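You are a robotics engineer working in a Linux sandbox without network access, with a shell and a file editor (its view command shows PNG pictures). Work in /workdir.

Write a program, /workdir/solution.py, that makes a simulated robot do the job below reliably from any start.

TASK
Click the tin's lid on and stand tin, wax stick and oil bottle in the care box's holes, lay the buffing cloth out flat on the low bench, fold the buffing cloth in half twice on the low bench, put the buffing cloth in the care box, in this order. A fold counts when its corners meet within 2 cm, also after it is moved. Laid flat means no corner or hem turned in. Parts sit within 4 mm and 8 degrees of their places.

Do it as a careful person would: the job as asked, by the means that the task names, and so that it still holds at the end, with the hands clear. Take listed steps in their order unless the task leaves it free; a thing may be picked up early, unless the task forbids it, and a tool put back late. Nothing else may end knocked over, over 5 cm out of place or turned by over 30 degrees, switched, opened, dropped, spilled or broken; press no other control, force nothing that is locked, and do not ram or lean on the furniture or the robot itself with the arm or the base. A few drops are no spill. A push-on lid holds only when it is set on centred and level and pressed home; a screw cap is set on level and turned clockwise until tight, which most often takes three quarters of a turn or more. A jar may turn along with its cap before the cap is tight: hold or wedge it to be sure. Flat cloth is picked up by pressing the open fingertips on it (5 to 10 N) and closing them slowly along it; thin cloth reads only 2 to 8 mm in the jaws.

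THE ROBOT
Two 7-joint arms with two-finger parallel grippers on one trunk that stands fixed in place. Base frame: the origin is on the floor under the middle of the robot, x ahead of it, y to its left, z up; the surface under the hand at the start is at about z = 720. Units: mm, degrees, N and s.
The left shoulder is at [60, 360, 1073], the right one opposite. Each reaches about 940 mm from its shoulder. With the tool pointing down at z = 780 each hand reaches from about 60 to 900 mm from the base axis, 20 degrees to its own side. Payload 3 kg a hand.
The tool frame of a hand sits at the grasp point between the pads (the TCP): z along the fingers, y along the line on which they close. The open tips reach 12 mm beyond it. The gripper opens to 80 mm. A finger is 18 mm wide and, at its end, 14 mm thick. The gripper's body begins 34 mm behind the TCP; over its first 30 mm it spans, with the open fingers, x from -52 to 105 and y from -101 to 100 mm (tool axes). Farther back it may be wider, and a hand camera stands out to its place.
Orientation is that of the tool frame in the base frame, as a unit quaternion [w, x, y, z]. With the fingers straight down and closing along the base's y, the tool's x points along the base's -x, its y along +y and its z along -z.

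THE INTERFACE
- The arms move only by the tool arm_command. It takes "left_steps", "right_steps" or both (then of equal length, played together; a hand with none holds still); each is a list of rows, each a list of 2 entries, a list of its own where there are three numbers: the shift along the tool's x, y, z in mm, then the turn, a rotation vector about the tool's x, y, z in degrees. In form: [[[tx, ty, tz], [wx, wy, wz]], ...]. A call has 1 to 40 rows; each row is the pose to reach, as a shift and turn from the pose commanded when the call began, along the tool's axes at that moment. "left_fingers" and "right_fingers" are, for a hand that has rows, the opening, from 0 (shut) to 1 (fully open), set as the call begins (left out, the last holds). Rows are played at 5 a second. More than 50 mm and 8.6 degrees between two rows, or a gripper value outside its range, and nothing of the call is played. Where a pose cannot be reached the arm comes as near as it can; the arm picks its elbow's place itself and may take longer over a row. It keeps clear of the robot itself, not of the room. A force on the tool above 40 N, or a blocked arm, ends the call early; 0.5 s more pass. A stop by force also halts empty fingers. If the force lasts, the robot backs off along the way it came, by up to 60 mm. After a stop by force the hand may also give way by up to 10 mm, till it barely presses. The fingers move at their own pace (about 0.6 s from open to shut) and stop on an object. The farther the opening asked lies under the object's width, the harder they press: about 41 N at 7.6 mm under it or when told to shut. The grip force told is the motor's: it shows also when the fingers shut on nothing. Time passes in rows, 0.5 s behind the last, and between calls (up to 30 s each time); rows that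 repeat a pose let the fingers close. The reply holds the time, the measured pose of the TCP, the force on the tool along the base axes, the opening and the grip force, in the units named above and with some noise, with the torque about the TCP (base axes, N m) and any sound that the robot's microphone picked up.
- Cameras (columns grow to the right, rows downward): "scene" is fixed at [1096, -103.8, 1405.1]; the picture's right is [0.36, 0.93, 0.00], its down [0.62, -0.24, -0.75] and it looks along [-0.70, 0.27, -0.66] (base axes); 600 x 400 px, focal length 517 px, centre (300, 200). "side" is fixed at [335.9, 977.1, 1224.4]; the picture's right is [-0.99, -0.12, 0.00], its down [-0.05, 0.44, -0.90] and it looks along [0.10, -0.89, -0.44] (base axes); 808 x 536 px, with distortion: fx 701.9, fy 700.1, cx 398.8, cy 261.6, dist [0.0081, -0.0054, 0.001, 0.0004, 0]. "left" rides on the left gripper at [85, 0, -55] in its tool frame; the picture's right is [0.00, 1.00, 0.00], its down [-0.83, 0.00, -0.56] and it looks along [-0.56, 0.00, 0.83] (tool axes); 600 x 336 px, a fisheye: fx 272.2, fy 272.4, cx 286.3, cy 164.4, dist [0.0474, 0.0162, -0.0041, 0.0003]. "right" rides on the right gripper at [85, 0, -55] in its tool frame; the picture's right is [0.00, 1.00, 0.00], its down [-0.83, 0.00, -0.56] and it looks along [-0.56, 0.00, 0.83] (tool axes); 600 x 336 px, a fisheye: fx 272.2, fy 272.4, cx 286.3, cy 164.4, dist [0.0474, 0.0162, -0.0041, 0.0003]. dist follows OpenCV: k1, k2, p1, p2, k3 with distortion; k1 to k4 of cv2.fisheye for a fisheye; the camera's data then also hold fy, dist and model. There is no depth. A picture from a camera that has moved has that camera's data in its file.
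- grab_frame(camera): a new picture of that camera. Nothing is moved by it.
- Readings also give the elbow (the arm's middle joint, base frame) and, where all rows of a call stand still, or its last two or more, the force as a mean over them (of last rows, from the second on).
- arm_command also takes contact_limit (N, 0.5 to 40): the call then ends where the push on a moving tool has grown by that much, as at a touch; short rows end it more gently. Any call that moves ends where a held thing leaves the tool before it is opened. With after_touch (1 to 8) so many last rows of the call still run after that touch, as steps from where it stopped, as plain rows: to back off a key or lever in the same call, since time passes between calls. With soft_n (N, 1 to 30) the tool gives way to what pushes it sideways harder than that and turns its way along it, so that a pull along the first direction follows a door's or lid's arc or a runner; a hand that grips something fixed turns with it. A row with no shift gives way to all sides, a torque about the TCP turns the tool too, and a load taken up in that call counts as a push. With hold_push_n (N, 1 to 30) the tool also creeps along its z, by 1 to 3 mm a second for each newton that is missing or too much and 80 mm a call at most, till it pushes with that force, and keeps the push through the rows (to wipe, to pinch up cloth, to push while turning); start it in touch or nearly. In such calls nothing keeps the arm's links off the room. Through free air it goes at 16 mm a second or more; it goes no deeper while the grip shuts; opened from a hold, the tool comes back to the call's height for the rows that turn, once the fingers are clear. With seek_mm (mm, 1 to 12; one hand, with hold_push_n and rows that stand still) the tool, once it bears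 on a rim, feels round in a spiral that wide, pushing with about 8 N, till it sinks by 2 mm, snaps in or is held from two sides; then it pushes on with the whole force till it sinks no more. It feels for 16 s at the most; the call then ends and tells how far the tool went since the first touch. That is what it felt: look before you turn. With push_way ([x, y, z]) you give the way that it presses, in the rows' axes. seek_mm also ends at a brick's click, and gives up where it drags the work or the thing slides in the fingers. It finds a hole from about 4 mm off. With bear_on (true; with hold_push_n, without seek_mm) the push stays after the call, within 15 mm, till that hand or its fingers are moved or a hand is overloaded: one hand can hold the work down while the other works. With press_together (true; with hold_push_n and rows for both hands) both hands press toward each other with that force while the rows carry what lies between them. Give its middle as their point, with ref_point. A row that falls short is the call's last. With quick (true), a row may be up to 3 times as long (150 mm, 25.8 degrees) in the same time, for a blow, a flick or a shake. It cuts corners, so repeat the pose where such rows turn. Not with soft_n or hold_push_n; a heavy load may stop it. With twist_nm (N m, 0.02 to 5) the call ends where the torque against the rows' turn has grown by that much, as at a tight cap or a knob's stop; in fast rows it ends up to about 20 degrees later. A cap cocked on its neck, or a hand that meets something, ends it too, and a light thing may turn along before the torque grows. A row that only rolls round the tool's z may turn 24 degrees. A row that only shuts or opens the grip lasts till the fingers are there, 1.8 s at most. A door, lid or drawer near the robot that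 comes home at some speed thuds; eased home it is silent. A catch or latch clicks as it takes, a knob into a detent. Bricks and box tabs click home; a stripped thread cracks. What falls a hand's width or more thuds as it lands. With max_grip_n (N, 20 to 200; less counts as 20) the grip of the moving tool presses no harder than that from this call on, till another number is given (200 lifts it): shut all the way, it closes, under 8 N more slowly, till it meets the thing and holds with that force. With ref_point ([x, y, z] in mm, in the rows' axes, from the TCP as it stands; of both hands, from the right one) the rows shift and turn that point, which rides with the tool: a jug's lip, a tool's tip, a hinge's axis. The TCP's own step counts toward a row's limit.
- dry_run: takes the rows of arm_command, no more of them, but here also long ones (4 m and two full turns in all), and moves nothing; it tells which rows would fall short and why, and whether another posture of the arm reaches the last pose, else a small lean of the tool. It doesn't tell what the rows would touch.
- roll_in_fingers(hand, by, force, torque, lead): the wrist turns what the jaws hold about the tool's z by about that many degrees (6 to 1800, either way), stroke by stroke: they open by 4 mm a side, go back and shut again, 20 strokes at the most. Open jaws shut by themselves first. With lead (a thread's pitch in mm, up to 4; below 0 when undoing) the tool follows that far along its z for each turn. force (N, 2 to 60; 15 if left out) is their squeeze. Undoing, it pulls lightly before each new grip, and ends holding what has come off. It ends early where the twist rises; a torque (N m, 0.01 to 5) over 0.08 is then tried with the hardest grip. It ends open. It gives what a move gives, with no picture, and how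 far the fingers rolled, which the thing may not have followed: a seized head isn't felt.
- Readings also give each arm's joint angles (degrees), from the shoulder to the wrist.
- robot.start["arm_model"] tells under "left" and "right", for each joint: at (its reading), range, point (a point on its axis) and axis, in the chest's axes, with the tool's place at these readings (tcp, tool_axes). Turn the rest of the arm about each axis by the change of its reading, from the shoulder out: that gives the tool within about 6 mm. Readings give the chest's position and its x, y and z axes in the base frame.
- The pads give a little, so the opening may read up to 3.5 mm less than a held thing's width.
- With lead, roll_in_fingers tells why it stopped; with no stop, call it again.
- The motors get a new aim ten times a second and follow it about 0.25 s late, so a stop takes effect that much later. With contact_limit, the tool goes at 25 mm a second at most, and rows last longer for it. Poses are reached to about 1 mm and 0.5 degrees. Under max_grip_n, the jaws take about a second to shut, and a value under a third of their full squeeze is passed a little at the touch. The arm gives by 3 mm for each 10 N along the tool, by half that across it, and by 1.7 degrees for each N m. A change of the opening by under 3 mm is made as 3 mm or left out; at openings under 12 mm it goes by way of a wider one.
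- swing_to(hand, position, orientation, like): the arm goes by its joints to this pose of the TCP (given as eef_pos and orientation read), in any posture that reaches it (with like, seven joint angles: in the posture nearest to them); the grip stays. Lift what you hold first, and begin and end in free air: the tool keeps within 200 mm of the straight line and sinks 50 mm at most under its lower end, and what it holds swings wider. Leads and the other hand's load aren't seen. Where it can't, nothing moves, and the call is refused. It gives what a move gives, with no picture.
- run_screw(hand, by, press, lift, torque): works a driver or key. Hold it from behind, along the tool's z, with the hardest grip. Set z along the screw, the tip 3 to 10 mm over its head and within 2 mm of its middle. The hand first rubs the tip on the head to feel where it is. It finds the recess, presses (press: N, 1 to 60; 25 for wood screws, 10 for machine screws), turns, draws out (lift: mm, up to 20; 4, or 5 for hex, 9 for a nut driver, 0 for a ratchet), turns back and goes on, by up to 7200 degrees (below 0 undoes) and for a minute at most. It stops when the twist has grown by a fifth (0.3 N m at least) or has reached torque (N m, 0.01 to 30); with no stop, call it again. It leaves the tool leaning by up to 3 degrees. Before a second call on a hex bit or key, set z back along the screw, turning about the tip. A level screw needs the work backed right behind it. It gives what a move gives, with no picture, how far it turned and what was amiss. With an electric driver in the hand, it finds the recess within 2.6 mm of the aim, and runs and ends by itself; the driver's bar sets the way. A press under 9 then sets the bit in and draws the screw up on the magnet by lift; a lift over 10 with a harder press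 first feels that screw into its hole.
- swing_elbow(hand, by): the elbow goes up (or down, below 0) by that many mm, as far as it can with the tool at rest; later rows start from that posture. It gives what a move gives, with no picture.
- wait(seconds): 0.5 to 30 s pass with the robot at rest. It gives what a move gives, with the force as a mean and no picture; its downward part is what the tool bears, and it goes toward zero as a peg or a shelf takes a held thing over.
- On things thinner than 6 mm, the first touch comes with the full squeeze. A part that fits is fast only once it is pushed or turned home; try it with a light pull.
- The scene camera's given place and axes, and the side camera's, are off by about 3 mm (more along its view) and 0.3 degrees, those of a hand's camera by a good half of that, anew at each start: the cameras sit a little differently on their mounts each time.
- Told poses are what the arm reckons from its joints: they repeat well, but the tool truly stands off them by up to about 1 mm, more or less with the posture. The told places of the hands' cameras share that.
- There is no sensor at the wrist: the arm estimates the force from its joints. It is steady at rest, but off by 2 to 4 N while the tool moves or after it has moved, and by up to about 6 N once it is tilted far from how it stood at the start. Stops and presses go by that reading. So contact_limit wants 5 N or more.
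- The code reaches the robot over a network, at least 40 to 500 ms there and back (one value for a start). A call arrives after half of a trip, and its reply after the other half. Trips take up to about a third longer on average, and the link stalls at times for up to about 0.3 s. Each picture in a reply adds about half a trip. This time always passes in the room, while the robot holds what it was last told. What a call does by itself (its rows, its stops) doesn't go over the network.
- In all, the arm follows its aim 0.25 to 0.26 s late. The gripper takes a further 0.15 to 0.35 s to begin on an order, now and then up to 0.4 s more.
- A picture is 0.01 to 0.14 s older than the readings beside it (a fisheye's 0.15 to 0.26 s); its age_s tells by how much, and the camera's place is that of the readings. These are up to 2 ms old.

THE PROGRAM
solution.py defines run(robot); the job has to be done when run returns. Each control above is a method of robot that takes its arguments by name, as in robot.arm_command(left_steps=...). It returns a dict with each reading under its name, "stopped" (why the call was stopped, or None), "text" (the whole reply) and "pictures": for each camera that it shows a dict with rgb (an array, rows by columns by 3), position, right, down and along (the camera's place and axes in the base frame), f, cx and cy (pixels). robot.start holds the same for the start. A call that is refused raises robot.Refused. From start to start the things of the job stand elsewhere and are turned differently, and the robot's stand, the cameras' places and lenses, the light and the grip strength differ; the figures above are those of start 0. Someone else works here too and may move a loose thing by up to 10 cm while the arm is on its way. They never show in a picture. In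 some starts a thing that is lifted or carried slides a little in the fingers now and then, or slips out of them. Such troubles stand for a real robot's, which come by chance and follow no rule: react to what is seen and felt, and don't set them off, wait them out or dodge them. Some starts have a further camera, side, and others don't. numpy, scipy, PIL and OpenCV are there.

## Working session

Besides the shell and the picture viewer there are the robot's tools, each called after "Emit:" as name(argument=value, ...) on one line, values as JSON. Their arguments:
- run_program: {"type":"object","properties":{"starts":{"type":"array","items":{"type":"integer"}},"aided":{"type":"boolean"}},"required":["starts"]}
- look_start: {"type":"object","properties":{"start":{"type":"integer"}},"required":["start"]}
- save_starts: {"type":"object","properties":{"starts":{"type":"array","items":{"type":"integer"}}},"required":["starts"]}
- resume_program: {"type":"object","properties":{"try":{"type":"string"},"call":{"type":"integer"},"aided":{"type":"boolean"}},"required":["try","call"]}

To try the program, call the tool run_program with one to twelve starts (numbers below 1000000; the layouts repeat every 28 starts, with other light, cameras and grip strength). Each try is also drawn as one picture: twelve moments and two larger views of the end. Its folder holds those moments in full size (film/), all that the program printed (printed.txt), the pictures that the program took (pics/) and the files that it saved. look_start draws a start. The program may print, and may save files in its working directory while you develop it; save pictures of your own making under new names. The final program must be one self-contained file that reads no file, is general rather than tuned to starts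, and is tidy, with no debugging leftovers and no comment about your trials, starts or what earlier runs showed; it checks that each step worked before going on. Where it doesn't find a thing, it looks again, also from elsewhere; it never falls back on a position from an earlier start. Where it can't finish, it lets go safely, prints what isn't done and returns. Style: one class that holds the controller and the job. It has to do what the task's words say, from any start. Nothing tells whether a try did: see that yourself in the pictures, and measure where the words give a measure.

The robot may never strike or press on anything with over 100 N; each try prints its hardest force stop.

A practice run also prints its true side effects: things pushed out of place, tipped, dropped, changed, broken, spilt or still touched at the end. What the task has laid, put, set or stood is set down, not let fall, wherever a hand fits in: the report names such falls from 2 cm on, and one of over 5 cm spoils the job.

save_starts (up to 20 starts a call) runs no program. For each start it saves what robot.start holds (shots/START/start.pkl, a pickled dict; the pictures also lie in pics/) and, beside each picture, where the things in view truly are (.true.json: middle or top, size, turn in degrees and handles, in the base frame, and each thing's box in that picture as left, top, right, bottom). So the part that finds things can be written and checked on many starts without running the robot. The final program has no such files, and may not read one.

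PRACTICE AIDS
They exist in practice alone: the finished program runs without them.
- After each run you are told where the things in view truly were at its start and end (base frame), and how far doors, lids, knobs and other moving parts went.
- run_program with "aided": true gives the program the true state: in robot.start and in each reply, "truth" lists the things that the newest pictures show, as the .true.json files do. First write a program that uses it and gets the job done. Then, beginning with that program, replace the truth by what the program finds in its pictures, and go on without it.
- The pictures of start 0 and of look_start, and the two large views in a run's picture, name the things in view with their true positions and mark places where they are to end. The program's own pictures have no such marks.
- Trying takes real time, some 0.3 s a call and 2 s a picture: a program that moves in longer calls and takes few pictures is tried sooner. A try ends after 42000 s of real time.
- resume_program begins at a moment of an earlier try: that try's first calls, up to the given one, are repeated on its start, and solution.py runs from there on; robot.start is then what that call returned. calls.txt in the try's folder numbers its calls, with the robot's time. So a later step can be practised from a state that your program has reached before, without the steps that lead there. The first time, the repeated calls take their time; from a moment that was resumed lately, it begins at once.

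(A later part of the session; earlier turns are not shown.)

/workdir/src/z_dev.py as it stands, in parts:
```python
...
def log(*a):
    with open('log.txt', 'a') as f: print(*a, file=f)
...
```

Emit:
resume_program(try="022_start218", call=248, aided=true)

```text
start 218: the program ran to its end; ended at 971 s after 255 calls; force stops 0; side effects: none; picture: runs/057_start218/film.png
truly, at the start (base frame, mm): polish tin middle [300.0, 46.0, 748.0], turned -30.0 degrees; wax stick middle [495.0, 38.0, 768.0], turned -82.0 degrees; oil bottle middle [550.0, 38.0, 783.0], turned -90.0 degrees; polish lid middle [438.0, 38.0, 743.0], turned -90.0 degrees; buffing cloth middle [521.0, 255.0, 736.0], its own corners [[509.0, 401.0, 723.0], [531.0, 249.0, 721.0], [625.0, 105.0, 721.0], [460.0, 233.0, 722.0]], 29% lying open; low bench top [582.0, 240.0, 720.0], turned -90.0 degrees; care box top [450.0, -219.0, 743.0], turned -90.0 degrees; care box middle [450.0, -180.0, 757.0], turned -90.0 degrees; care kit board middle [450.0, -130.0, 735.0], turned -90.0 degrees
truly, at the end (base frame, mm): polish tin middle [387.0, -63.0, 760.0], turned -158.0 degrees; wax stick middle [460.0, -64.0, 774.0], turned -90.0 degrees; oil bottle middle [522.0, -64.0, 789.0], turned -90.0 degrees; polish lid middle [387.0, -63.0, 775.0], turned -112.0 degrees; buffing cloth middle [596.0, 291.0, 725.0], its own corners [[425.0, 172.0, 721.0], [441.0, 438.0, 721.0], [738.0, 449.0, 721.0], [689.0, 124.0, 742.0]], 73% lying open; low bench top [582.0, 240.0, 720.0], turned -90.0 degrees; care box top [450.0, -219.0, 743.0], turned -90.0 degrees; care box middle [450.0, -180.0, 757.0], turned -90.0 degrees; care kit board middle [450.0, -130.0, 735.0], turned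 -90.0 degrees
truly, parts that move: first castor fork turns from 0 (shut) to 360 (open) degrees: 0 at the start, 0 to 0 on the way, 0 at the end; first castor wheel turns from 0 (shut) to 360 (open) degrees: -0 at the start, -0 to -0 on the way, -0 at the end
```

```bash
cd /workdir; cut -c1-220 runs/057_start218/log.txt
```

```text
  #1 l t=468.4 rt=4 n=1 swing at [ 569.  180. 1000.] err [ 0.2  0.4 -0.1] 0.3 F [-0. -1.  1.] op 79.9 J [0, 4, 20, 125, -2, 51, -9]  
  #2 l t=471.9 rt=9 n=14  at [ 519.  191. 1097.] err [-0.2 -0.3 -0. ] 0.2 F [-0.  0.  1.] op 79.9 J [6, -1, 25, 117, -28, 84, -51]  
  #3 picture left overlook 
     cloth [[431, 116, 721], [685, 127, 723], [690, 471, 723], [440, 458, 730]] top 744.0 open 0.85
  #4 l t=473.9 rt=13 n=4  at [ 579.  174. 1099.] err [-0.3 -0.2 -0.2] 0.2 F [-1. -0.  1.] op 79.9 J [7, 10, 25, 103, -32, 88, -51]  
  #5 picture left overlook 
     cloth [[431, 116, 721], [685, 127, 723], [690, 471, 723], [440, 458, 730]] top 744.0 open 0.85
    corner [431. 118.] angle 91 [2.3 1.4]
    corner [430. 460.] angle 93 [4.4 9.3]
  #6 l t=477.1 rt=19 n=10  at [437. 414. 888.] err [ 0.5 -0.3 -0.6] 0.3 F [-1.  0.  1.] op 79.9 J [-9, -4, 10, 156, -53, 43, -44]  
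  #7 picture left overlook 
     cloth [[431, 116, 721], [685, 127, 723], [690, 471, 723], [440, 458, 730]] top 744.0 open 0.85
    tidy [430. 460.] short 10.0 TRUE K3 short 16 z 10
  #8 l t=483.5 rt=31 n=26  at [438. 459. 735.] err [ 0.8 -0.4 -0.9] 0.3 F [-0. -2.  1.] op 43.9 J [-19, 25, 1, 153, -16, 2, 43]  
  #9 l t=485.2 rt=40 n=3  at [438. 459. 735.] err [ 0.8 -0.4 -0.8] 0.3 F [-0. -2.  1.] op 1.4 J [-19, 25, 1, 153, -16, 2, 43]  
    uncurl 1.4
  #10 l t=489.1 rt=60 n=16  at [449. 449. 771.] err [ 0.9 -1.  -0.9] 0.4 F [-0. -0.  1.] op 1.1 J [-20, 18, 5, 154, -10, 8, 40]  
  #11 l t=491.1 rt=66 n=2  at [449. 449. 771.] err [ 1.2 -1.1 -0.7] 0.4 F [-0. -0.  1.] op 70.2 J [-20, 18, 5, 154, -10, 8, 40]  
  #12 l t=492.7 rt=69 n=4  at [449. 449. 841.] err [ 1.  -0.7 -1. ] 0.4 F [-1. -1. -0.] op 70.2 J [-24, 4, 11, 156, -2, 19, 34]  
  #13 l t=498.2 rt=79 n=24  at [438. 414. 889.] err [ 0.9 -0.  -0.2] 0.2 F [-0.  1. -0.] op 80.0 J [-14, -4, 15, 156, -53, 43, -44]  
  #14 picture left overlook 
     cloth [[431, 116, 721], [685, 127, 723], [690, 471, 723], [429, 469, 723]] top 744.0 open 0.85
    tidy [430. 460.] short 0.4 TRUE K3 short -1 z 3
  #15 r t=502.3 rt=90 n=11  at [455. 138. 828.] err [-0.2 -0.6 -0.4] 0.2 F [0. 1. 2.] op 60.2 J [32, 36, 20, 107, -19, 40, -27]  
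  #15 l t=502.3 rt=90 n=11  at [456. 448. 827.] err [ 1.5  0.  -1.2] 0.5 F [-1.  0. -1.] op 60.0 J [-26, 8, 13, 155, -5, 18, -99]  
  #16 picture right look_at_hems 
     cloth [[431, 116, 721], [685, 127, 723], [690, 471, 723], [429, 469, 723]] top 744.0 open 0.85
    corner [432. 118.] angle 89 [1.3 2. ]
  #17 picture left look_at_hems 
     cloth [[431, 116, 721], [685, 127, 723], [690, 471, 723], [429, 469, 723]] top 744.0 open 0.85
    corner [429. 467.] angle 91 [0.  1.7]
  #18 r t=504.6 rt=98 n=4  at [459. 132. 736.] err [-1.  -0.5  0.3] 0.2 F [1. 1. 1.] op 40.2 J [35, 47, 16, 104, -23, 32, -25]  
  #18 l t=504.6 rt=98 n=4  at [458. 452. 735.] err [ 1.  -0.5 -0.8] 0.5 F [-1. -0.  1.] op 40.0 J [-19, 26, 3, 150, -16, 4, -91]  
  #19 r t=506.6 rt=107 n=6 hold_p at [459. 132. 734.] err [-0.5  0.1 -2.4] 0.1 F [-0. -2.  7.] op 40.2 J [35, 48, 16, 104, -23, 32, -25]  
  #19 l t=506.6 rt=107 n=6 hold_p at [458. 452. 734.] err [ 1.1 -0.5 -1.9] 0.5 F [-1. -1.  5.] op 40.0 J [-19, 27, 3, 150, -16, 4, -91]  
  #20 r t=512.5 rt=141 n=2 hold_p at [460. 132. 734.] err [ 0.5 -0.2  0.1] 0.4 F [-0.  0.  7.] op 2.8 J [35, 48, 16, 104, -23, 31, -25]  
  #20 l t=512.5 rt=141 n=2 hold_p at [458. 452. 734.] err [-0.1 -0.4  0.3] 0.4 F [-0. -1.  2.] op 3.0 J [-20, 27, 3, 150, -16, 4, -91]  
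  #21 r t=513.7 rt=145 n=2  at [459. 131. 749.] err [-0.5 -0.8 -2.9] 0.1 F [-0. -0.  1.] op 2.8 J [34, 46, 16, 105, -22, 32, -25]  
  #21 l t=513.7 rt=145 n=2  at [458. 453. 750.] err [-0.3  0.7 -2.5] 0.1 F [-0. -0.  0.] op 3.0 J [-22, 23, 5, 151, -15, 6, -92]  
    pinched 40.0 [2.8, 3.0]
  #22 l t=518.0 rt=167 n=18  at [ 827.  448. 1055.] err [-0.2 -1.7  0.8] 0.1 F [-1.  0.  0.] op 3.0 J [-15, 47, 15, 52, -11, 80, -92]  
  #22 r t=518.0 rt=167 n=18  at [ 828.  128. 1053.] err [ 1.   2.3 -1.4] 0.3 F [-2.  1.  2.] op 2.8 J [23, 58, 17, 51, -22, 27, -48]  
  #23 r t=523.4 rt=197 n=23  at [480. 124. 736.] err [ 0.  -1.9 -0.8] 0.2 F [0. 1. 2.] op 2.8 J [33, 48, 16, 102, -23, 33, -27]  
  #23 l t=523.4 rt=197 n=23  at [480. 450. 738.] err [-0.5 -0.3  0.5] 0.2 F [-1. -1.  0.] op 3.0 J [-20, 27, 4, 146, -18, 7, -88]  
  #24 l t=525.0 rt=206 n=4 hold_p at [480. 450. 734.] err [-0.2 -0.6 -2.9] 0.2 F [-3. -1.  6.] op 3.0 J [-20, 28, 4, 146, -18, 7, -88]  
  #24 r t=525.0 rt=206 n=4 hold_p at [480. 124. 734.] err [ 0.2 -0.3 -2.2] 0.2 F [1. 1. 5.] op 2.8 J [33, 49, 16, 102, -23, 33, -27]  
  #25 l t=527.1 rt=218 n=2  at [480. 450. 734.] err [-0.1  0.   0.3] 0.1 F [-1. -1.  1.] op 39.8 J [-20, 28, 4, 146, -18, 7, -88]  
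  #25 r t=527.1 rt=218 n=2  at [480. 124. 734.] err [ 0.   0.1 -0.1] 0.1 F [0. 1. 5.] op 39.4 J [33, 49, 16, 102, -23, 33, -27]  
  #26 l t=528.6 rt=224 n=4  at [480. 450. 802.] err [-0.1  0.4 -2.3] 0.2 F [-1.  0. -1.] op 40.0 J [-27, 15, 13, 150, -13, 16, -93]  
  #26 r t=528.6 rt=224 n=4  at [480. 124. 802.] err [-0.4  0.  -1.9] 0.2 F [0. 1. 1.] op 39.8 J [30, 40, 19, 105, -20, 38, -28]  
  #27 r t=531.4 rt=228 n=10  at [ 430. -200. 1020.] err [ 0.   0.2 -0.2] 0.3 F [0. 1. 2.] op 39.8 J [9, -22, 15, 150, 7, 52, -62]  
  #27 l t=531.4 rt=228 n=10  at [479. 450. 890.] err [-0.3 -0.1  0.1] 0.2 F [ 0. -0. -0.] op 40.0 J [-31, -1, 19, 151, 1, 29, -103]  
  #28 l t=534.1 rt=232 n=10  at [ 519.  191. 1098.] err [-0.7  0.1  0.7] 0.4 F [-0.  0. -0.] op 80.0 J [-16, -2, 46, 117, -27, 84, -52]  
  #29 picture left overlook 
     cloth [[447, 109, 721], [784, 114, 721], [784, 464, 721], [442, 463, 722]] top 734.0 open 0.97
  #30 l t=536.3 rt=237 n=5  at [ 609.  169. 1099.] err [-0.3  0.4  0.1] 0.3 F [-2. -0.  1.] op 80.0 J [-12, 20, 48, 96, -41, 94, -47]  
  #31 picture left overlook 
     cloth [[447, 109, 721], [784, 114, 721], [784, 464, 721], [442, 463, 722]] top 734.0 open 0.97
  #32 l t=538.0 rt=241 n=1 elbow at [ 609.  169. 1099.] err [-0.9 -0.   0.1] 0.3 F [-1.  0.  0.] op 80.0 J [-1, 17, 34, 96, -37, 91, -50]  {'left hand out of reach, approached as far as the arm can': 'row 1'}
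  sheet area 0.98 [351. 336. 349. 333.] stray 7 [] TRUE open 0.97 top 734 sides [337, 350, 342, 354] diag [489, 489] z [1, 1, 1, 2]
  #33 r t=541.2 rt=247 n=12  at [472. 133. 826.] err [-0.7  0.5 -2.1] 0.3 F [ 1. -0.  2.] op 59.8 J [30, 38, 22, 105, -20, 41, -28]  
  #33 l t=541.2 rt=247 n=12  at [467. 444. 829.] err [0.1 0.6 0.8] 0.4 F [ 0.  1. -1.] op 60.0 J [-29, 9, 16, 153, -7, 19, -96]  
  #34 picture right look_at_hems 
     cloth [[447, 109, 721], [784, 114, 721], [784, 464, 721], [442, 463, 722]] top 734.0 open 0.97
    corner [449. 110.] angle 94 [4.  1.5]
  #35 picture left look_at_hems 
     cloth [[447, 109, 721], [784, 114, 721], [784, 464, 721], [442, 463, 722]] top 734.0 open 0.97
    corner [444. 461.] angle 94 [0. 4.]
  #36 l t=543.7 rt=254 n=2  at [467. 444. 829.] err [-0.   0.3  0.9] 0.4 F [-0.  0. -1.] op 0.0 J [-29, 9, 16, 153, -7, 19, -96]  
  #36 r t=543.7 rt=254 n=2  at [472. 132. 826.] err [ 0.4 -1.   0.5] 0.1 F [1. 0. 2.] op 0.0 J [30, 38, 21, 106, -20, 40, -28]  
  #37 r t=545.4 rt=259 n=4  at [463. 122. 737.] err [ 0.3 -0.7  0.7] 0.3 F [0. 0. 2.] op 0.0 J [33, 47, 17, 105, -25, 32, -25]  
  #37 l t=545.4 rt=259 n=4  at [458. 449. 737.] err [0.1 0.7 0.4] 0.1 F [-0.  0.  1.] op 0.0 J [-25, 26, 10, 144, -15, 20, -92]  
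  #38 r t=547.4 rt=270 n=6 hold_p at [464. 123. 734.] err [ 1.1 -0.2 -2.3] 0.3 F [ 0. -0.  8.] op 0.0 J [33, 47, 17, 105, -25, 32, -25]  
  #38 l t=547.4 rt=270 n=6 hold_p at [458. 448. 736.] err [-0.3  0.2 -1. ] 0.4 F [-1. -3. 14.] op 0.0 J [-25, 27, 10, 144, -15, 20, -92]  
    smooth pull 25 out 3
  #39 r t=549.3 rt=280 n=6 hold_p at [440. 119. 734.] err [0.9 0.  0.2] 0.0 F [ 3. -0.  7.] op 0.0 J [34, 45, 17, 109, -26, 29, -22]  
  #39 l t=549.3 rt=280 n=6 hold_p at [433. 451. 736.] err [ 0.2 -0.2  0.1] 0.1 F [ 1. -1.  5.] op 0.0 J [-26, 25, 9, 149, -16, 17, -92]  
  #40 l t=550.2 rt=284 n=1  at [431. 452. 749.] err [-1.3  0.4 -1.8] 0.3 F [ 0.  0. -1.] op 0.0 J [-27, 22, 10, 150, -15, 19, -93]  
  #40 r t=550.2 rt=284 n=1  at [438. 118. 746.] err [-1.8 -0.6 -2.8] 0.2 F [-0.  1.  1.] op 0.0 J [33, 44, 18, 110, -25, 30, -23]  
  #41 l t=551.8 rt=287 n=2  at [432. 452. 749.] err [ 0.1 -0.1  0.1] 0.0 F [ 0.  0. -0.] op 30.0 J [-27, 22, 10, 150, -15, 19, -93]  
  #41 r t=551.8 rt=287 n=2  at [438. 118. 746.] err [0.2 0.  0.2] 0.5 F [-0.  1.  1.] op 30.0 J [33, 44, 18, 110, -24, 30, -23]  
  #42 l t=553.3 rt=289 n=4  at [431. 452. 820.] err [ 0.  -0.2  0.6] 0.0 F [-1.  2. -1.] op 30.0 J [-32, 9, 17, 152, -6, 29, -100]  
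  #42 r t=553.3 rt=289 n=4  at [438. 118. 816.] err [ 0.3 -0.4  0.2] 0.5 F [0. 1. 0.] op 30.0 J [30, 35, 22, 113, -21, 36, -26]  
  #43 r t=556.1 rt=294 n=10  at [ 431. -201. 1019.] err [ 0.9 -0.7 -0.8] 0.8 F [1. 1. 2.] op 30.0 J [8, -22, 15, 149, 8, 52, -64]  
  #43 l t=556.1 rt=294 n=10  at [432. 452. 890.] err [ 0.6  0.3 -0.1] 0.4 F [-1. -0. -0.] op 30.0 J [-31, -8, 18, 159, 5, 29, -108]  
  #44 l t=558.8 rt=297 n=10  at [ 521.  190. 1097.] err [ 1.6 -0.9 -0.1] 0.3 F [-2.  0.  0.] op 80.0 J [-25, -1, 55, 116, -28, 84, -52]  
  #45 picture left overlook 
     cloth [[421, 107, 721], [777, 116, 721], [771, 468, 721], [415, 464, 723]] top 725.0 open 1.0
  #46 l t=560.8 rt=300 n=4  at [ 594.  169. 1098.] err [ 1.8 -0.3 -0.5] 0.2 F [-2.  1.  1.] op 80.0 J [-17, 19, 54, 98, -41, 94, -46]  
  #47 picture left overlook 
     cloth [[421, 107, 721], [777, 116, 721], [771, 468, 721], [415, 464, 723]] top 725.0 open 1.0
  #48 l t=562.5 rt=304 n=1 elbow at [ 594.  169. 1098.] err [ 1.7 -0.3 -0.5] 0.4 F [-2.  1. -1.] op 80.0 J [-8, 16, 43, 99, -38, 92, -48]  {'left hand out of reach, approached as far as the arm can': 'row 1'}
  sheet area 1.03 [355. 353. 351. 351.] stray 4 ['smooth'] TRUE open 1.00 top 725 sides [356, 352, 356, 357] diag [503, 502] z [1, 1, 1, 3]
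  #49 l t=565.2 rt=307 n=9  at [429.  79. 888.] err [ 0.   1.  -0.5] 0.4 F [-2. -0.  1.] op 80.0 J [3, 22, 45, 125, -39, 73, -18]  
  #50 picture left overlook 
     cloth [[421, 107, 721], [777, 116, 721], [771, 468, 721], [415, 464, 723]] top 725.0 open 1.0
  #51 l t=566.8 rt=310 n=1 elbow at [429.  79. 889.] err [ 0.   1.1 -0.2] 0.4 F [-2.  0.  0.] op 80.0 J [12, 19, 35, 125, -35, 71, -21]  {'left hand out of reach, approached as far as the arm can': 'row 1'}
    tidy [422. 109.] short 1.9 TRUE K0 short 0 z 1
  #52 l t=569.6 rt=313 n=10  at [420. 419. 888.] err [-1.3  0.5 -0.9] 0.2 F [-2.  1.  0.] op 80.0 J [-13, -7, 14, 159, -53, 42, -44]  
  #53 picture left overlook 
     cloth [[421, 107, 721], [777, 116, 721], [771, 468, 721], [415, 464, 723]] top 725.0 open 1.0
    tidy [414. 464.] short 1.3 TRUE K3 short -0 z 3
  #54 l t=572.9 rt=318 n=11  at [732. 435. 888.] err [-0.8  0.3 -0.8] 0.3 F [-1. -1.  1.] op 80.0 J [-16, 30, 10, 111, -68, 27, -84]  
  #55 picture left overlook 
     cloth [[421, 107, 721], [777, 116, 721], [771, 468, 721], [415, 464, 723]] top 725.0 open 1.0
    tidy [767. 469.] short 2.0 TRUE K2 short 1 z 1
  #56 l t=576.0 rt=323 n=10  at [739.  99. 889.] err [0.6 1.  0.1] 0.4 F [ 0. -1.  0.] op 80.0 J [10, 42, 21, 89, -60, 55, -71]  
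  #57 picture left overlook 
     cloth [[421, 107, 721], [777, 116, 721], [771, 468, 721], [415, 464, 723]] top 725.0 open 1.0
    tidy [773. 118.] short 1.0 TRUE K1 short -1 z 1
  #58 l t=577.8 rt=326 n=3  at [732. 101. 950.] err [ 0.4  1.  -0.1] 0.4 F [-0. -1.  0.] op 80.0 J [9, 36, 22, 92, -56, 58, -75]  
  #59 l t=580.3 rt=329 n=1 swing at [ 563.  166. 1000.] err [-0.4  0.3  0.2] 0.2 F [-0. -0.  1.] op 80.0 J [2, 4, 19, 126, -2, 51, -8]  
  #60 l t=583.8 rt=333 n=14  at [ 520.  191. 1097.] err [ 0.5 -0.   0.2] 0.4 F [-0.  0.  1.] op 80.0 J [7, -1, 24, 117, -28, 84, -52]  
  #61 picture left overlook 
     cloth [[421, 107, 721], [777, 116, 721], [771, 468, 721], [415, 464, 723]] top 725.0 open 1.0
  #62 l t=585.8 rt=336 n=4  at [ 593.  168. 1099.] err [ 0.9 -0.3 -0.3] 0.5 F [-1. -0.  0.] op 80.0 J [9, 13, 23, 100, -33, 89, -51]  
  #63 picture left overlook 
     cloth [[421, 107, 721], [777, 116, 721], [771, 468, 721], [415, 464, 723]] top 725.0 open 1.0
  sheet area 1.03 [356. 352. 350. 352.] stray 4 ['sharp'] TRUE open 1.00 top 725 sides [356, 352, 356, 357] diag [503, 502] z [1, 1, 1, 3]
  == flat
  #64 r t=589.5 rt=341 n=12  at [598. 134. 828.] err [ 0.3 -0.1  0.3] 0.4 F [0. 0. 1.] op 60.0 J [28, 51, 19, 80, -18, 52, -40]  
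  #64 l t=589.5 rt=341 n=12  at [593. 447. 828.] err [ 1.7 -0.2 -0.1] 0.3 F [-0. -1. -0.] op 60.0 J [-22, 23, 12, 129, -10, 29, -91]  
  #65 picture right look_at_hems 
     cloth [[421, 107, 721], [777, 116, 721], [771, 468, 721], [415, 464, 723]] top 725.0 open 1.0
    corner [425. 109.] angle 92 [0.8 1.6]
    corner [772. 119.] angle 91 [1.  1.9]
  #66 picture left look_at_hems 
     cloth [[421, 107, 721], [777, 116, 721], [771, 468, 721], [415, 464, 723]] top 725.0 open 1.0
    corner [414. 461.] angle 91 [1.3 0.7]
    corner [770. 466.] angle 90 [2. 2.]
  #67 r t=591.8 rt=347 n=4  at [592. 129. 736.] err [0.4 0.9 0.5] 0.4 F [-1.  1.  2.] op 40.0 J [30, 60, 16, 78, -20, 44, -39]  
  #67 l t=591.8 rt=347 n=4  at [587. 449. 736.] err [ 1.1 -0.2  0. ] 0.2 F [-1. -0.  1.] op 40.0 J [-18, 36, 7, 126, -13, 19, -89]  
  #68 r t=593.8 rt=353 n=6 hold_p at [593. 129. 734.] err [ 0.7  1.  -2.3] 0.5 F [-2.  0.  9.] op 40.0 J [30, 60, 16, 78, -20, 44, -39]  
  #68 l t=593.8 rt=353 n=6 hold_p at [588. 449. 734.] err [ 1.6  0.1 -1.9] 0.2 F [-2.  1.  8.] op 40.0 J [-18, 36, 7, 126, -13, 18, -89]  
  #69 r t=599.7 rt=378 n=2 hold_p at [593. 130. 734.] err [0.3 0.7 0.2] 0.3 F [-0.  0.  9.] op 3.4 J [30, 60, 16, 78, -20, 44, -38]  
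  #69 l t=599.7 rt=378 n=2 hold_p at [588. 449. 734.] err [ 0.5 -0.5  0.1] 0.4 F [-0.  1.  6.] op 2.8 J [-18, 36, 7, 126, -13, 18, -89]  
  #70 r t=601.4 rt=385 n=2  at [592. 129. 749.] err [-0.8 -0.5 -3.2] 0.1 F [0. 1. 2.] op 2.2 J [29, 58, 17, 79, -20, 45, -38]  
  #70 l t=601.4 rt=385 n=2  at [587. 449. 749.] err [-1.4 -0.1 -3.6] 0.3 F [-1.  0. -0.] op 2.5 J [-19, 34, 8, 127, -13, 20, -90]  
    pinched 40.0 [2.2, 2.5]
  #71 r t=606.3 rt=413 n=21  at [361. 338. 911.] err [ 1.2 -0.4 -0.1] 0.4 F [2. 2. 2.] op 2.2 J [61, 50, 9, 68, -8, 64, 70]  
  #71 l t=606.3 rt=413 n=21  at [684. 338. 910.] err [ 0.4  0.  -0.5] 0.4 F [-1.  1.  0.] op 2.5 J [-25, 27, 29, 110, -18, 47, -166]  
  #72 r t=609.9 rt=432 n=14  at [360. 138. 742.] err [ 0.  -0.1  1.3] 0.3 F [1. 1. 3.] op 2.2 J [52, 39, 6, 117, -9, 24, 65]  
  #72 l t=609.9 rt=432 n=14  at [684. 138. 741.] err [ 0.3  0.2 -0.4] 0.3 F [-2.  1.  0.] op 2.5 J [-1, 52, 22, 96, -30, 38, -143]  
  #73 l t=616.0 rt=462 n=2  at [684. 139. 739.] err [ 0.2  0.6 -1.7] 0.3 F [-1.  1.  0.] op 24.5 J [-1, 52, 22, 96, -30, 38, -143]  
  #73 r t=616.0 rt=462 n=2  at [360. 138. 741.] err [ 0.2 -0.3  0.2] 0.4 F [0. 2. 2.] op 24.2 J [52, 39, 6, 117, -9, 24, 65]  
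  #74 l t=617.7 rt=473 n=5  at [684. 107. 751.] err [ 0.5  1.1 -1.7] 0.3 F [-1. -0. -1.] op 24.5 J [1, 52, 23, 94, -29, 40, -141]  
  #74 r t=617.7 rt=473 n=5  at [360. 106. 754.] err [ 0.4 -0.4  0.6] 0.4 F [-0.  1.  1.] op 24.2 J [50, 35, 6, 123, -9, 22, 63]  
< truncated lines 149-321 >
...4. 313. 735.] err [-0.3  0.7 -2.4] 0.3 F [-2. -1.  8.] op 39.7 J [6, 24, 0, 157, -5, -2, 16]  
  #179 l t=810.7 rt=1203 n=2 hold_p at [424. 313. 735.] err [0.5 0.2 0.1] 0.3 F [-4. -2. 13.] op 2.9 J [7, 24, 0, 157, -5, -1, 16]  
  #180 l t=811.9 rt=1209 n=2  at [423. 313. 750.] err [-1.1  0.4 -2.8] 0.4 F [-1. -2.  0.] op 2.8 J [6, 21, 0, 158, -5, 1, 16]  
    pinched 40.0 [2.8]
  #181 l t=817.6 rt=1237 n=25  at [ 479.  350. 1399.] err [-1.2  0.3 -0.6] 0.2 F [-1. -0. -1.] op 2.8 J [19, -16, -14, 86, -4, 110, -85]  
  #181 r t=817.6 rt=1237 n=25  at [ 505.   75. 1118.] err [ 0.7  0.4 -0.6] 0.1 F [-2.  1.  1.] op 79.9 J [32, 2, 3, 120, 71, 49, -105]  
  #182 picture right catch_lowest_corner 
     cloth [[427, 269, 1203], [422, 351, 1200], [475, 343, 1204], [531, 391, 1140]] top 1398.0 open 0.13
  #183 l t=819.7 rt=1246 n=5  at [ 479.  350. 1280.] err [-1.4  0.3 -0.3] 0.2 F [-1. -1.  1.] op 2.8 J [18, -24, -13, 112, -5, 92, -84]  
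  #183 r t=819.7 rt=1246 n=5  at [ 536.  195. 1083.] err [ 0.7  0.  -0.6] 0.2 F [-1.  1.  2.] op 79.9 J [37, 20, 8, 101, 69, 41, -100]  
  #184 r t=821.1 rt=1251 n=3  at [ 536.  195. 1083.] err [ 0.6  0.  -0.8] 0.1 F [-1.  1.  2.] op 79.9 J [37, 21, 8, 101, 69, 41, -100]  
  #185 picture right catch_lowest_corner 
     cloth [[427, 268, 1083], [421, 351, 1080], [474, 342, 1084], [532, 390, 1020]] top 1278.0 open 0.13
  #186 r t=823.0 rt=1259 n=4  at [ 446.  195. 1082.] err [ 0.5 -0.2 -1. ] 0.2 F [-1.  1.  2.] op 79.9 J [40, 11, 12, 115, 77, 34, -104]  
  #187 picture right catch_lowest_corner 
     cloth [[428, 268, 1083], [422, 351, 1080], [474, 343, 1084], [532, 391, 1020]] top 1278.0 open 0.13
  #188 r t=825.4 rt=1268 n=6  at [ 626.  195. 1083.] err [ 0.4 -0.1 -0.7] 0.2 F [-0.  0.  1.] op 79.9 J [35, 33, 4, 82, 63, 49, -95]  
  #189 picture right catch_lowest_corner 
     cloth [[428, 268, 1083], [423, 351, 1080], [475, 343, 1084], [534, 391, 1020]] top 1278.0 open 0.14
    tip [ 527.  398. 1023.] miss 8.4 true [7, -7, -3] z [-2, 57, 60, 61]
  #190 r t=829.1 rt=1289 n=9  at [ 528.  401. 1034.] err [ 0.8  0.1 -1.5] 0.0 F [-1.  1.  1.] op 79.9 J [42, 56, 21, 62, 110, 36, -135]  
  #191 r t=832.2 rt=1304 n=3  at [ 528.  401. 1034.] err [ 1.1 -0.1 -1.2] 0.0 F [-1.  2.  1.] op 1.7 J [42, 56, 21, 62, 109, 36, -135]  
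  #192 r t=835.8 rt=1332 n=14  at [ 827.  127. 1076.] err [ 0.4  0.5 -0.8] 0.1 F [-0.  0.  1.] op 1.7 J [48, 60, -32, 49, 39, 32, -73]  
  #192 l t=835.8 rt=1332 n=14  at [ 826.  364. 1078.] err [-0.9 -0.6  0.7] 0.2 F [-1. -1. -0.] op 2.8 J [7, 45, -14, 52, 11, 82, -94]  
  #193 r t=837.0 rt=1343 n=1 elbow at [ 828.  126. 1076.] err [ 0.9  0.2 -0.7] 0.1 F [-1.  1.  2.] op 1.7 J [46, 59, -28, 49, 34, 31, -71]  {'right hand out of reach, approached as far as the arm can': 'row 1'}
  #194 r t=842.5 rt=1392 n=24  at [457. 125. 762.] err [ 0.  -0.8 -0.3] 0.3 F [1. 1. 0.] op 1.7 J [72, 44, -22, 107, 27, 34, -56]  
  #194 l t=842.5 rt=1392 n=24  at [457. 365. 762.] err [0.2 0.1 0. ] 0.3 F [-1. -1.  0.] op 2.8 J [10, 20, -6, 153, 22, 7, -107]  
  #195 l t=844.5 rt=1409 n=2  at [457. 365. 762.] err [0.2 0.1 0.2] 0.3 F [-1. -1.  0.] op 79.6 J [10, 20, -6, 153, 22, 7, -107]  
  #196 l t=846.0 rt=1420 n=4  at [456. 365. 832.] err [-0.8 -0.5 -0.1] 0.3 F [-1. -1. -1.] op 79.6 J [19, 6, -19, 157, 7, 18, -96]  
  #197 l t=848.6 rt=1436 n=9  at [ 657.  401. 1042.] err [-0.1 -0.5  0.1] 0.4 F [-2. -1.  0.] op 79.6 J [20, 11, -21, 111, -11, 60, -85]  
  #198 picture left take_next_corner 
     cloth [[525, 291, 721], [512, 354, 721], [553, 301, 721], [456, 115, 770]] top 786.0 open 0.23
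    corner [573. 304.] angle 81 [15.9  2.9]
    apex [573. 304. 722.] from held 212 length 254
ERROR no neighbouring corner came out
  #199 l t=850.1 rt=1445 n=2  at [ 656.  401. 1042.] err [-0.2 -0.5  0.1] 0.4 F [-2. -1.  0.] op 79.6 J [20, 11, -21, 111, -11, 60, -85]  
  #199 r t=850.1 rt=1445 n=2  at [457. 125. 762.] err [-0.1 -1.2 -0.1] 0.3 F [1. 0. 0.] op 1.7 J [72, 44, -22, 107, 27, 34, -56]  
  #200 r t=851.9 rt=1454 n=5  at [456. 125. 980.] err [-0.5 -1.1  0.3] 0.3 F [1. 1. 1.] op 1.7 J [79, 22, -31, 107, 13, 55, -48]  
  #200 l t=851.9 rt=1454 n=5  at [ 656.  402. 1042.] err [-0.4  0.  -0.1] 0.4 F [-2. -1. -0.] op 79.6 J [20, 11, -21, 111, -11, 60, -85]  
  #201 r t=853.4 rt=1460 n=1 elbow at [456. 126. 980.] err [-0.8 -0.3  0.3] 0.3 F [-0.  0.  1.] op 1.7 J [58, 19, -8, 107, 3, 54, -41]  {'right hand out of reach, approached as far as the arm can': 'row 1'}
  #202 l t=856.0 rt=1472 n=9  at [ 460.  691. 1150.] err [-0.5  0.6 -0.3] 0.5 F [-1.  0.  1.] op 79.6 J [5, -11, -42, 116, -7, 72, -94]  
  #203 r t=862.7 rt=1497 n=29  at [386. 152. 760.] err [-0.5 -0.2 -0.4] 0.3 F [-1.  1.  2.] op 1.7 J [63, 40, -5, 112, 7, 29, -37]  
  #204 r t=864.6 rt=1505 n=2  at [386. 152. 760.] err [-0.4 -0.4 -0.4] 0.2 F [-0.  1.  2.] op 60.4 J [63, 40, -5, 112, 7, 29, -37]  
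  #205 r t=866.2 rt=1509 n=4  at [386. 151. 830.] err [-0.4 -0.7 -0.3] 0.2 F [0. 0. 2.] op 60.4 J [63, 31, -6, 114, 5, 35, -36]  
  #206 r t=869.1 rt=1512 n=11  at [ 431. -201. 1020.] err [ 0.6 -0.2 -0.5] 0.6 F [0. 1. 2.] op 60.4 J [46, -23, -22, 149, -10, 53, -49]  
  #206 l t=869.1 rt=1512 n=11  at [ 460.  690. 1149.] err [-0.1  0.4 -0.8] 0.5 F [-1.  0.  0.] op 79.6 J [5, -10, -42, 116, -7, 72, -94]  
  #207 l t=871.9 rt=1516 n=1 swing at [ 477.  704. 1000.] err [ 0.2  0.4 -0.3] 0.3 F [-1. -1. -0.] op 79.6 J [-50, 4, 10, 125, -1, 51, -69]  
  #208 l t=875.4 rt=1519 n=14  at [ 520.  191. 1097.] err [ 0.8 -0.3  0.3] 0.5 F [-1.  1. -0.] op 79.6 J [-26, -2, 56, 117, -28, 84, -51]  
  #209 picture left overlook 
     cloth [[678, 140, 721], [675, 168, 721], [627, 62, 722], [350, 154, 722]] top 766.0 open 0.39
  #210 l t=877.8 rt=1523 n=6  at [ 554.   49. 1099.] err [ 1.1 -0.3  0.4] 0.6 F [-2.  0.  1.] op 79.6 J [-2, 29, 56, 87, -44, 105, -34]  
  #211 picture left overlook 
     cloth [[678, 140, 721], [675, 168, 721], [627, 62, 722], [350, 154, 722]] top 766.0 open 0.39
  #212 l t=879.8 rt=1527 n=1 elbow at [ 554.   49. 1099.] err [ 1.  -0.6 -0.3] 0.6 F [-2. -1.  0.] op 79.6 J [15, 22, 32, 88, -34, 99, -40]  {'left hand out of reach, approached as far as the arm can': 'row 1'}
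  sheet area 0.40 [ 25. 363. 161. 347.] stray 72 [] TRUE open 0.39 top 766 sides [28, 116, 292, 328] diag [93, 325] z [1, 1, 2, 2]
    corner [347. 159.] angle 47 [ 9.5 21.9]
    corner [346. 184.] angle 44 [22.3  2.4]
    corner [347. 159.] angle 47 [ 9.5 21.9]
    corner [346. 184.] angle 44 [22.3  2.4]
    corner [724. 239.] angle 114 [12.2  2.9]
   chose 0 gap 8.0 side 105
    handle [624. 239.] taken [619. 252.]
  #214 l t=882.3 rt=1530 n=7  at [618. 252. 900.] err [-0.2  0.4  0.2] 0.3 F [-1. -0.  0.] op 79.6 J [-13, 19, 24, 123, -12, 41, -56]  
  #215 l t=884.4 rt=1535 n=7  at [617. 252. 738.] err [-1.3  0.   0.8] 0.3 F [-2. -0.  2.] op 39.6 J [-5, 40, 14, 119, -23, 24, -48]  
  #216 l t=886.4 rt=1542 n=6 hold_p at [618. 252. 736.] err [-0.7  0.5 -1. ] 0.4 F [-2. -1.  7.] op 39.4 J [-5, 40, 14, 119, -23, 23, -48]  
  #217 l t=892.3 rt=1568 n=2 hold_p at [619. 252. 736.] err [1.2 0.2 0. ] 0.3 F [ 0. -0.  8.] op 6.2 J [-5, 40, 14, 119, -23, 24, -48]  
  #218 l t=893.5 rt=1574 n=2  at [617. 252. 750.] err [-1.8  0.  -3.7] 0.4 F [-2. -0. -0.] op 3.6 J [-6, 38, 15, 120, -22, 25, -49]  
    pinched 40.0 [3.6]
  #219 l t=897.8 rt=1594 n=18  at [ 479.  351. 1400.] err [-1.   0.8  0.2] 0.2 F [-2. -1. -0.] op 3.6 J [-19, -16, 15, 85, 4, 110, -93]  
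  #219 r t=897.8 rt=1594 n=18  at [ 505.   75. 1118.] err [ 0.7  0.4 -0.7] 0.3 F [0. 0. 2.] op 80.0 J [69, 2, -34, 120, 71, 50, -105]  
  #220 picture right catch_lowest_corner 
     cloth [[504, 338, 1266], [476, 321, 1231], [492, 251, 1138], [439, 344, 1117]] top 1405.0 open 0.11
  #221 l t=900.1 rt=1606 n=6  at [ 480.  350. 1280.] err [0.  0.5 0.1] 0.2 F [-1. -1. -0.] op 3.6 J [-19, -25, 15, 112, 6, 92, -95]  
  #221 r t=900.1 rt=1606 n=6  at [ 457.  188. 1051.] err [ 0.2 -0.1 -0.3] 0.1 F [-1.  0.  0.] op 80.0 J [78, 15, -31, 114, 88, 43, -110]  
  #222 r t=901.5 rt=1611 n=3  at [ 457.  188. 1051.] err [ 0.2 -0.2 -0.3] 0.3 F [-0.  0.  0.] op 80.0 J [78, 15, -31, 114, 88, 43, -110]  
  #223 picture right catch_lowest_corner 
     cloth [[507, 337, 1146], [479, 321, 1110], [498, 250, 1018], [438, 345, 998]] top 1284.0 open 0.11
  #224 r t=903.4 rt=1621 n=4  at [ 367.  188. 1051.] err [ 0.1 -0.2  0.2] 0.1 F [-0. -0.  2.] op 80.0 J [83, 6, -26, 125, 92, 32, -113]  
  #225 picture right catch_lowest_corner 
     cloth [[506, 337, 1146], [478, 321, 1111], [498, 251, 1018], [437, 346, 998]] top 1285.0 open 0.11
  #226 r t=905.8 rt=1631 n=6  at [ 546.  188. 1050.] err [-0.4  0.  -0.6] 0.3 F [-0. -1.  1.] op 80.0 J [69, 27, -32, 100, 86, 53, -107]  
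  #227 picture right catch_lowest_corner 
     cloth [[506, 337, 1146], [478, 321, 1111], [498, 251, 1019], [438, 345, 998]] top 1285.0 open 0.11
    tip [ 438.  359. 1001.] miss 6.9 true [0, -14, -3] z [-2, 18, 110, 145]
  #228 r t=909.0 rt=1645 n=9  at [ 437.  362. 1014.] err [-0.9 -0.2 -0.1] 0.4 F [-0. -0.  1.] op 80.0 J [72, 40, -18, 92, 140, 56, -141]  
  #229 r t=911.1 rt=1654 n=3  at [ 437.  362. 1014.] err [-0.9 -0.2 -0.3] 0.2 F [-1.  0.  1.] op 1.9 J [72, 40, -18, 92, 140, 55, -141]  
  #230 r t=915.1 rt=1680 n=16  at [ 827.  127. 1076.] err [ 0.7  1.1 -0.7] 0.3 F [-1.  3.  1.] op 1.9 J [56, 68, -56, 46, 66, 40, -79]  
  #230 l t=915.1 rt=1680 n=16  at [ 827.  380. 1077.] err [-0.1 -1.3  0.3] 0.2 F [-2. -2.  0.] op 3.6 J [-10, 43, 16, 56, -11, 78, -87]  
  #231 r t=916.8 rt=1689 n=1 elbow at [ 827.  127. 1077.] err [ 0.2  1.3 -0.1] 0.2 F [-2.  1.  2.] op 1.9 J [45, 58, -25, 49, 31, 31, -70]  {'right hand out of reach, approached as far as the arm can': 'row 1'}
  #232 r t=922.1 rt=1725 n=23  at [457. 125. 761.] err [ 0.2 -1.2 -1.3] 0.2 F [1. 2. 1.] op 1.9 J [72, 44, -21, 107, 26, 34, -56]  
  #232 l t=922.1 rt=1725 n=23  at [457. 381. 762.] err [0.3 0.3 0.2] 0.2 F [-1. -2.  1.] op 3.6 J [-13, 20, 6, 153, -18, 7, -80]  
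  #233 l t=924.1 rt=1733 n=2  at [457. 381. 762.] err [0.1 0.4 0.2] 0.1 F [-1. -1.  1.] op 79.4 J [-13, 20, 6, 153, -18, 7, -80]  
  #234 l t=925.6 rt=1741 n=4  at [456. 381. 832.] err [-0.5  0.5 -0.4] 0.2 F [-1. -1. -0.] op 79.6 J [-22, 6, 17, 157, -6, 18, -89]  
  #235 l t=928.2 rt=1753 n=9  at [ 656.  402. 1042.] err [-0.2  0.  -0.1] 0.1 F [-1.  0. -1.] op 79.6 J [-16, 11, 17, 110, -20, 61, -80]  
  #236 picture left take_next_corner 
     cloth [[538, 364, 723], [536, 355, 721], [617, 297, 721], [457, 110, 768]] top 781.0 open 0.31
    corner [627. 270.] angle 76 [29.1  1.4]
    apex [627. 270. 722.] from held 223 length 270
  #237 l t=931.3 rt=1768 n=10  at [595. 276. 828.] err [-0.1  0.2  0.5] 0.5 F [-2. -0.  1.] op 59.6 J [-20, 26, 27, 128, -22, 30, -116]  
  #238 picture left look_at_hems 
     cloth [[538, 364, 723], [536, 355, 721], [617, 297, 721], [457, 110, 768]] top 781.0 open 0.31
    corner [631. 272.] angle 78 [25.   3.1]
  #239 l t=933.2 rt=1777 n=4  at [598. 283. 736.] err [0.5 0.4 0.5] 0.3 F [-1. -0.  0.] op 39.6 J [-14, 38, 18, 123, -31, 22, -110]  
  #240 l t=935.1 rt=1785 n=6 hold_p at [599. 283. 734.] err [ 1.1  0.4 -1.7] 0.5 F [-1.  1.  8.] op 39.5 J [-13, 39, 18, 123, -32, 22, -109]  
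  #241 l t=941.1 rt=1810 n=2 hold_p at [600. 282. 734.] err [ 0.5 -0.4  0. ] 0.2 F [-2. -0.  8.] op 2.8 J [-14, 39, 18, 123, -32, 22, -110]  
  #242 l t=942.2 rt=1816 n=2  at [598. 283. 749.] err [-1.4  0.7 -3.6] 0.3 F [-1. -0.  0.] op 2.6 J [-15, 37, 20, 124, -30, 23, -110]  
    pinched 40.0 [2.6]
  #243 l t=944.8 rt=1830 n=9  at [459. 372. 849.] err [-0.9 -0.4 -0.7] 0.3 F [-2. -0. -0.] op 2.6 J [-26, 3, 24, 156, -3, 21, -89]  
  #243 r t=944.8 rt=1830 n=9  at [460. 131. 849.] err [ 0.  -1.5 -1. ] 0.1 F [1. 0. 2.] op 1.9 J [76, 35, -26, 108, 22, 42, -53]  
  #244 r t=947.1 rt=1843 n=8  at [ 460.  131. 1082.] err [ 0.1 -1.1 -0.5] 0.2 F [1. 0. 0.] op 1.9 J [80, 17, -32, 98, 10, 68, -45]  
  #244 l t=947.1 rt=1843 n=8  at [ 460.  371. 1082.] err [-0.3 -1.1  0.1] 0.3 F [-1. -1. -1.] op 2.6 J [-23, -28, 20, 144, 10, 64, -100]  
  #245 l t=950.0 rt=1856 n=20 contac at [ 460.  416. 1081.] err [ -0.3 -56.   -0.6] 0.2 F [-1. -4. -0.] op 2.6 J [-25, -27, 16, 143, 8, 63, -104] stopped in row 11 (left hand): the force on the tool changed by as much as
    span 274
  #246 r t=951.6 rt=1865 n=4  at [ 405.  132. 1048.] err [ 0.3  0.1 -0.5] 0.3 F [1. 1. 1.] op 1.9 J [83, 12, -30, 109, 7, 61, -40]  
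  #246 l t=951.6 rt=1865 n=4  at [ 405.  406. 1048.] err [0.  0.4 0.2] 0.2 F [-2. -1.  0.] op 2.6 J [-22, -36, 14, 155, 10, 60, -105]  
  #247 r t=956.8 rt=1895 n=21  at [696. 133. 756.] err [ 0.6  0.6 -1. ] 0.3 F [1. 1. 1.] op 1.9 J [44, 73, -16, 51, 31, 52, -67]  
  #247 l t=956.8 rt=1895 n=21  at [696. 407. 758.] err [0.8 0.7 0.8] 0.2 F [-1.  0. -1.] op 2.6 J [-18, 44, 14, 104, -18, 33, -83]  
  #248 l t=958.5 rt=1904 n=2  at [696. 407. 758.] err [0.7 0.8 1. ] 0.2 F [-1.  0. -1.] op 60.1 J [-18, 44, 14, 104, -18, 33, -83]  
  #248 r t=958.5 rt=1904 n=2  at [695. 132. 756.] err [ 0.   0.3 -0.5] 0.3 F [1. 0. 1.] op 60.0 J [44, 73, -16, 52, 31, 52, -68]  
  #249 l t=960.0 rt=1911 n=4  at [696. 407. 828.] err [0.5 0.7 1.1] 0.2 F [-2.  0.  0.] op 60.1 J [-20, 36, 16, 107, -15, 39, -84]  
  #249 r t=960.0 rt=1911 n=4  at [695. 133. 827.] err [-0.3  1.2 -0.4] 0.3 F [0. 0. 1.] op 60.0 J [45, 64, -16, 58, 29, 55, -67]  
  #250 r t=963.4 rt=1916 n=13  at [ 429. -200. 1017.] err [-0.7  0.4 -2.6] 0.5 F [0. 0. 1.] op 60.0 J [60, -27, -36, 149, -19, 54, -42]  
  #250 l t=963.4 rt=1916 n=13  at [696. 434. 890.] err [0.9 1.6 0.4] 0.2 F [-1. -0. -0.] op 60.1 J [-23, 30, 18, 107, -12, 45, -89]  
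  #251 r t=965.8 rt=1920 n=1 swing at [ 555. -145. 1000.] err [-0.4  0.3 -0.1] 0.3 F [ 0. -0.  1.] op 60.0 J [22, 3, 1, 126, 0, 51, -56]  
  #252 l t=968.8 rt=1926 n=11  at [ 520.  192. 1097.] err [0.6 0.5 0.5] 0.3 F [-1. -1.  0.] op 80.0 J [2, -2, 29, 117, -28, 84, -51]  
  #253 picture left overlook 
     cloth [[425, 172, 721], [441, 438, 721], [738, 449, 721], [689, 124, 742]] top 749.0 open 0.73
  #254 l t=970.7 rt=1931 n=4  at [ 585.  182. 1099.] err [0.3 1.  0.3] 0.3 F [-2.  0.  0.] op 80.0 J [3, 10, 29, 103, -34, 88, -51]  
  #255 picture left overlook 
     cloth [[425, 172, 721], [441, 438, 721], [738, 449, 721], [689, 124, 742]] top 749.0 open 0.73
  sheet area 0.74 [302. 311. 331. 288.] stray 40 ['out'] TRUE open 0.73 top 749 sides [266, 297, 329, 269] diag [418, 401] z [1, 1, 1, 22]
FATAL cloth(), ["out"]); job.withdraw_right(); job.pack_cloth()
                                                                                ~~~~~~~~~~~~~~^^
  File "solution.py", line 1573, in pack_cloth
    corners = self.flatten(trailed)
  File "solution.py", line 1431, in flatten
    DEV.enough()  #D
    ~~~~~~~~~~^^
  File "solution.py", line 2197, in enough
    if time.time() - DEV.t > s: raise TimeoutError('time')
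                                ^^^^^^^^^^^^^^^^^^^^^^^^^^
TimeoutError: time
```

```bash
cd /workdir; cat > dev/lg.sh <<'E'
#!/bin/bash
# lg.sh DIR [from to]: log without moves
sed -n "${2:-1},${3:-\$}p" $1/log.txt | grep -vE "^  #[0-9]+ [lr] t=|^     cloth|^    corner|^  #[0-9]+ picture" | cut -c1-200
E
chmod +x dev/lg.sh; dev/lg.sh runs/057_start218 149 321; ls runs/057_start218 | grep pkl | sed -n 15,40p | tr '\n' ' '
```

```text
  == folded 350.0 [157. 354. 172. 351.] stray 9 TRUE open 0.50 top 740 sides [13, 352, 8, 357] diag [361, 347] z [1, 1, 1, 4]
    far [694. 299. 722.] [692. 300. 723.] [[339, 278, 721], [348, 288, 721], [700, 295, 721], [695, 300, 724]]
    end [348. 285. 723.] edge [344. 197. 724.] (32, 4, 5) [[339, 278, 721], [348, 288, 721], [700, 295, 721], [695, 300, 724]]
    pinched 32 [1.9]
  == grip 2 1.9 left behind 1.00 TRUE spread 352 / 352 [[0, 0, 63], [-32, 38, 1], [320, 43, 1], [315, 48, 4]] top 796
    end [345. 288. 723.] edge [343. 200. 724.] (40, 4, 4) [[362, 236, 724], [346, 291, 721], [698, 295, 721], [693, 300, 724]]
    pinched 40 [2.8]
  == grip 2 2.8 left behind 1.00 TRUE spread 303 / 308 [[0, 0, 79], [-22, 10, 53], [279, 48, 1], [274, 53, 4]] top 816
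    end [329. 284. 723.] edge [330. 196. 724.] (36, 2, 3) [[326, 258, 722], [328, 285, 721], [681, 296, 721], [676, 301, 724]]
    pinched 36 [2.6]
  == grip 2 2.6 left behind 0.96 TRUE spread 317 / 318 [[0, 0, 49], [-119, 16, 32], [193, 72, 1], [186, 77, 4]] top 812
ERROR the cloth cannot be taken by all its plies
  sheet area 0.51 [165. 344. 169. 354.] stray 11 [] TRUE open 0.51 top 738 sides [18, 352, 9, 355] diag [361, 345] z [1, 1, 1, 4]
   chose 0 gap 8.0 side 93
    handle [571. 130.] taken [571. 140.]
    pinched 40.0 [3.0]
    tip [515. 317. 980.] miss 0.9 true [3, -2, -2] z [-2, 9, 105, 122]
    apex [621. 286. 722.] from held 229 length 292
ERROR an arm fell short
ERROR (drop) an arm fell short
ERROR (attempt) move an arm fell short
ERROR (attempt) rise an arm fell short
ERROR (attempt) move an arm fell short
  sheet area 0.38 [352. 267. 229.  83.] stray 51 [] TRUE open 0.39 top 777 sides [226, 265, 102, 200] diag [103, 355] z [1, 11, 12, 6]
   chose 0 gap 8.0 side 185
    handle [482. 314.] taken [424. 312.]
p055_overlook.pkl p057_overlook.pkl p061_overlook.pkl p063_overlook.pkl p065_look_at_hems.pkl p066_look_at_hems.pkl p078_overlook.pkl p080_overlook.pkl p082_take_edge.pkl p088_take_edge.pkl p094_take_edge.pkl p100_take_edge.pkl p106_take_edge.pkl p112_take_edge.pkl p124_overlook.pkl p127_overlook.pkl p137_catch_lowest_corner.pkl p140_catch_lowest_corner.pkl p142_catch_lowest_corner.pkl p144_catch_lowest_corner.pkl p155_take_next_corner.pkl p158_look_at_hems.pkl p172_overlook.pkl p174_overlook.pkl p182_catch_lowest_corner.pkl p185_catch_lowest_corner.pkl 
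```

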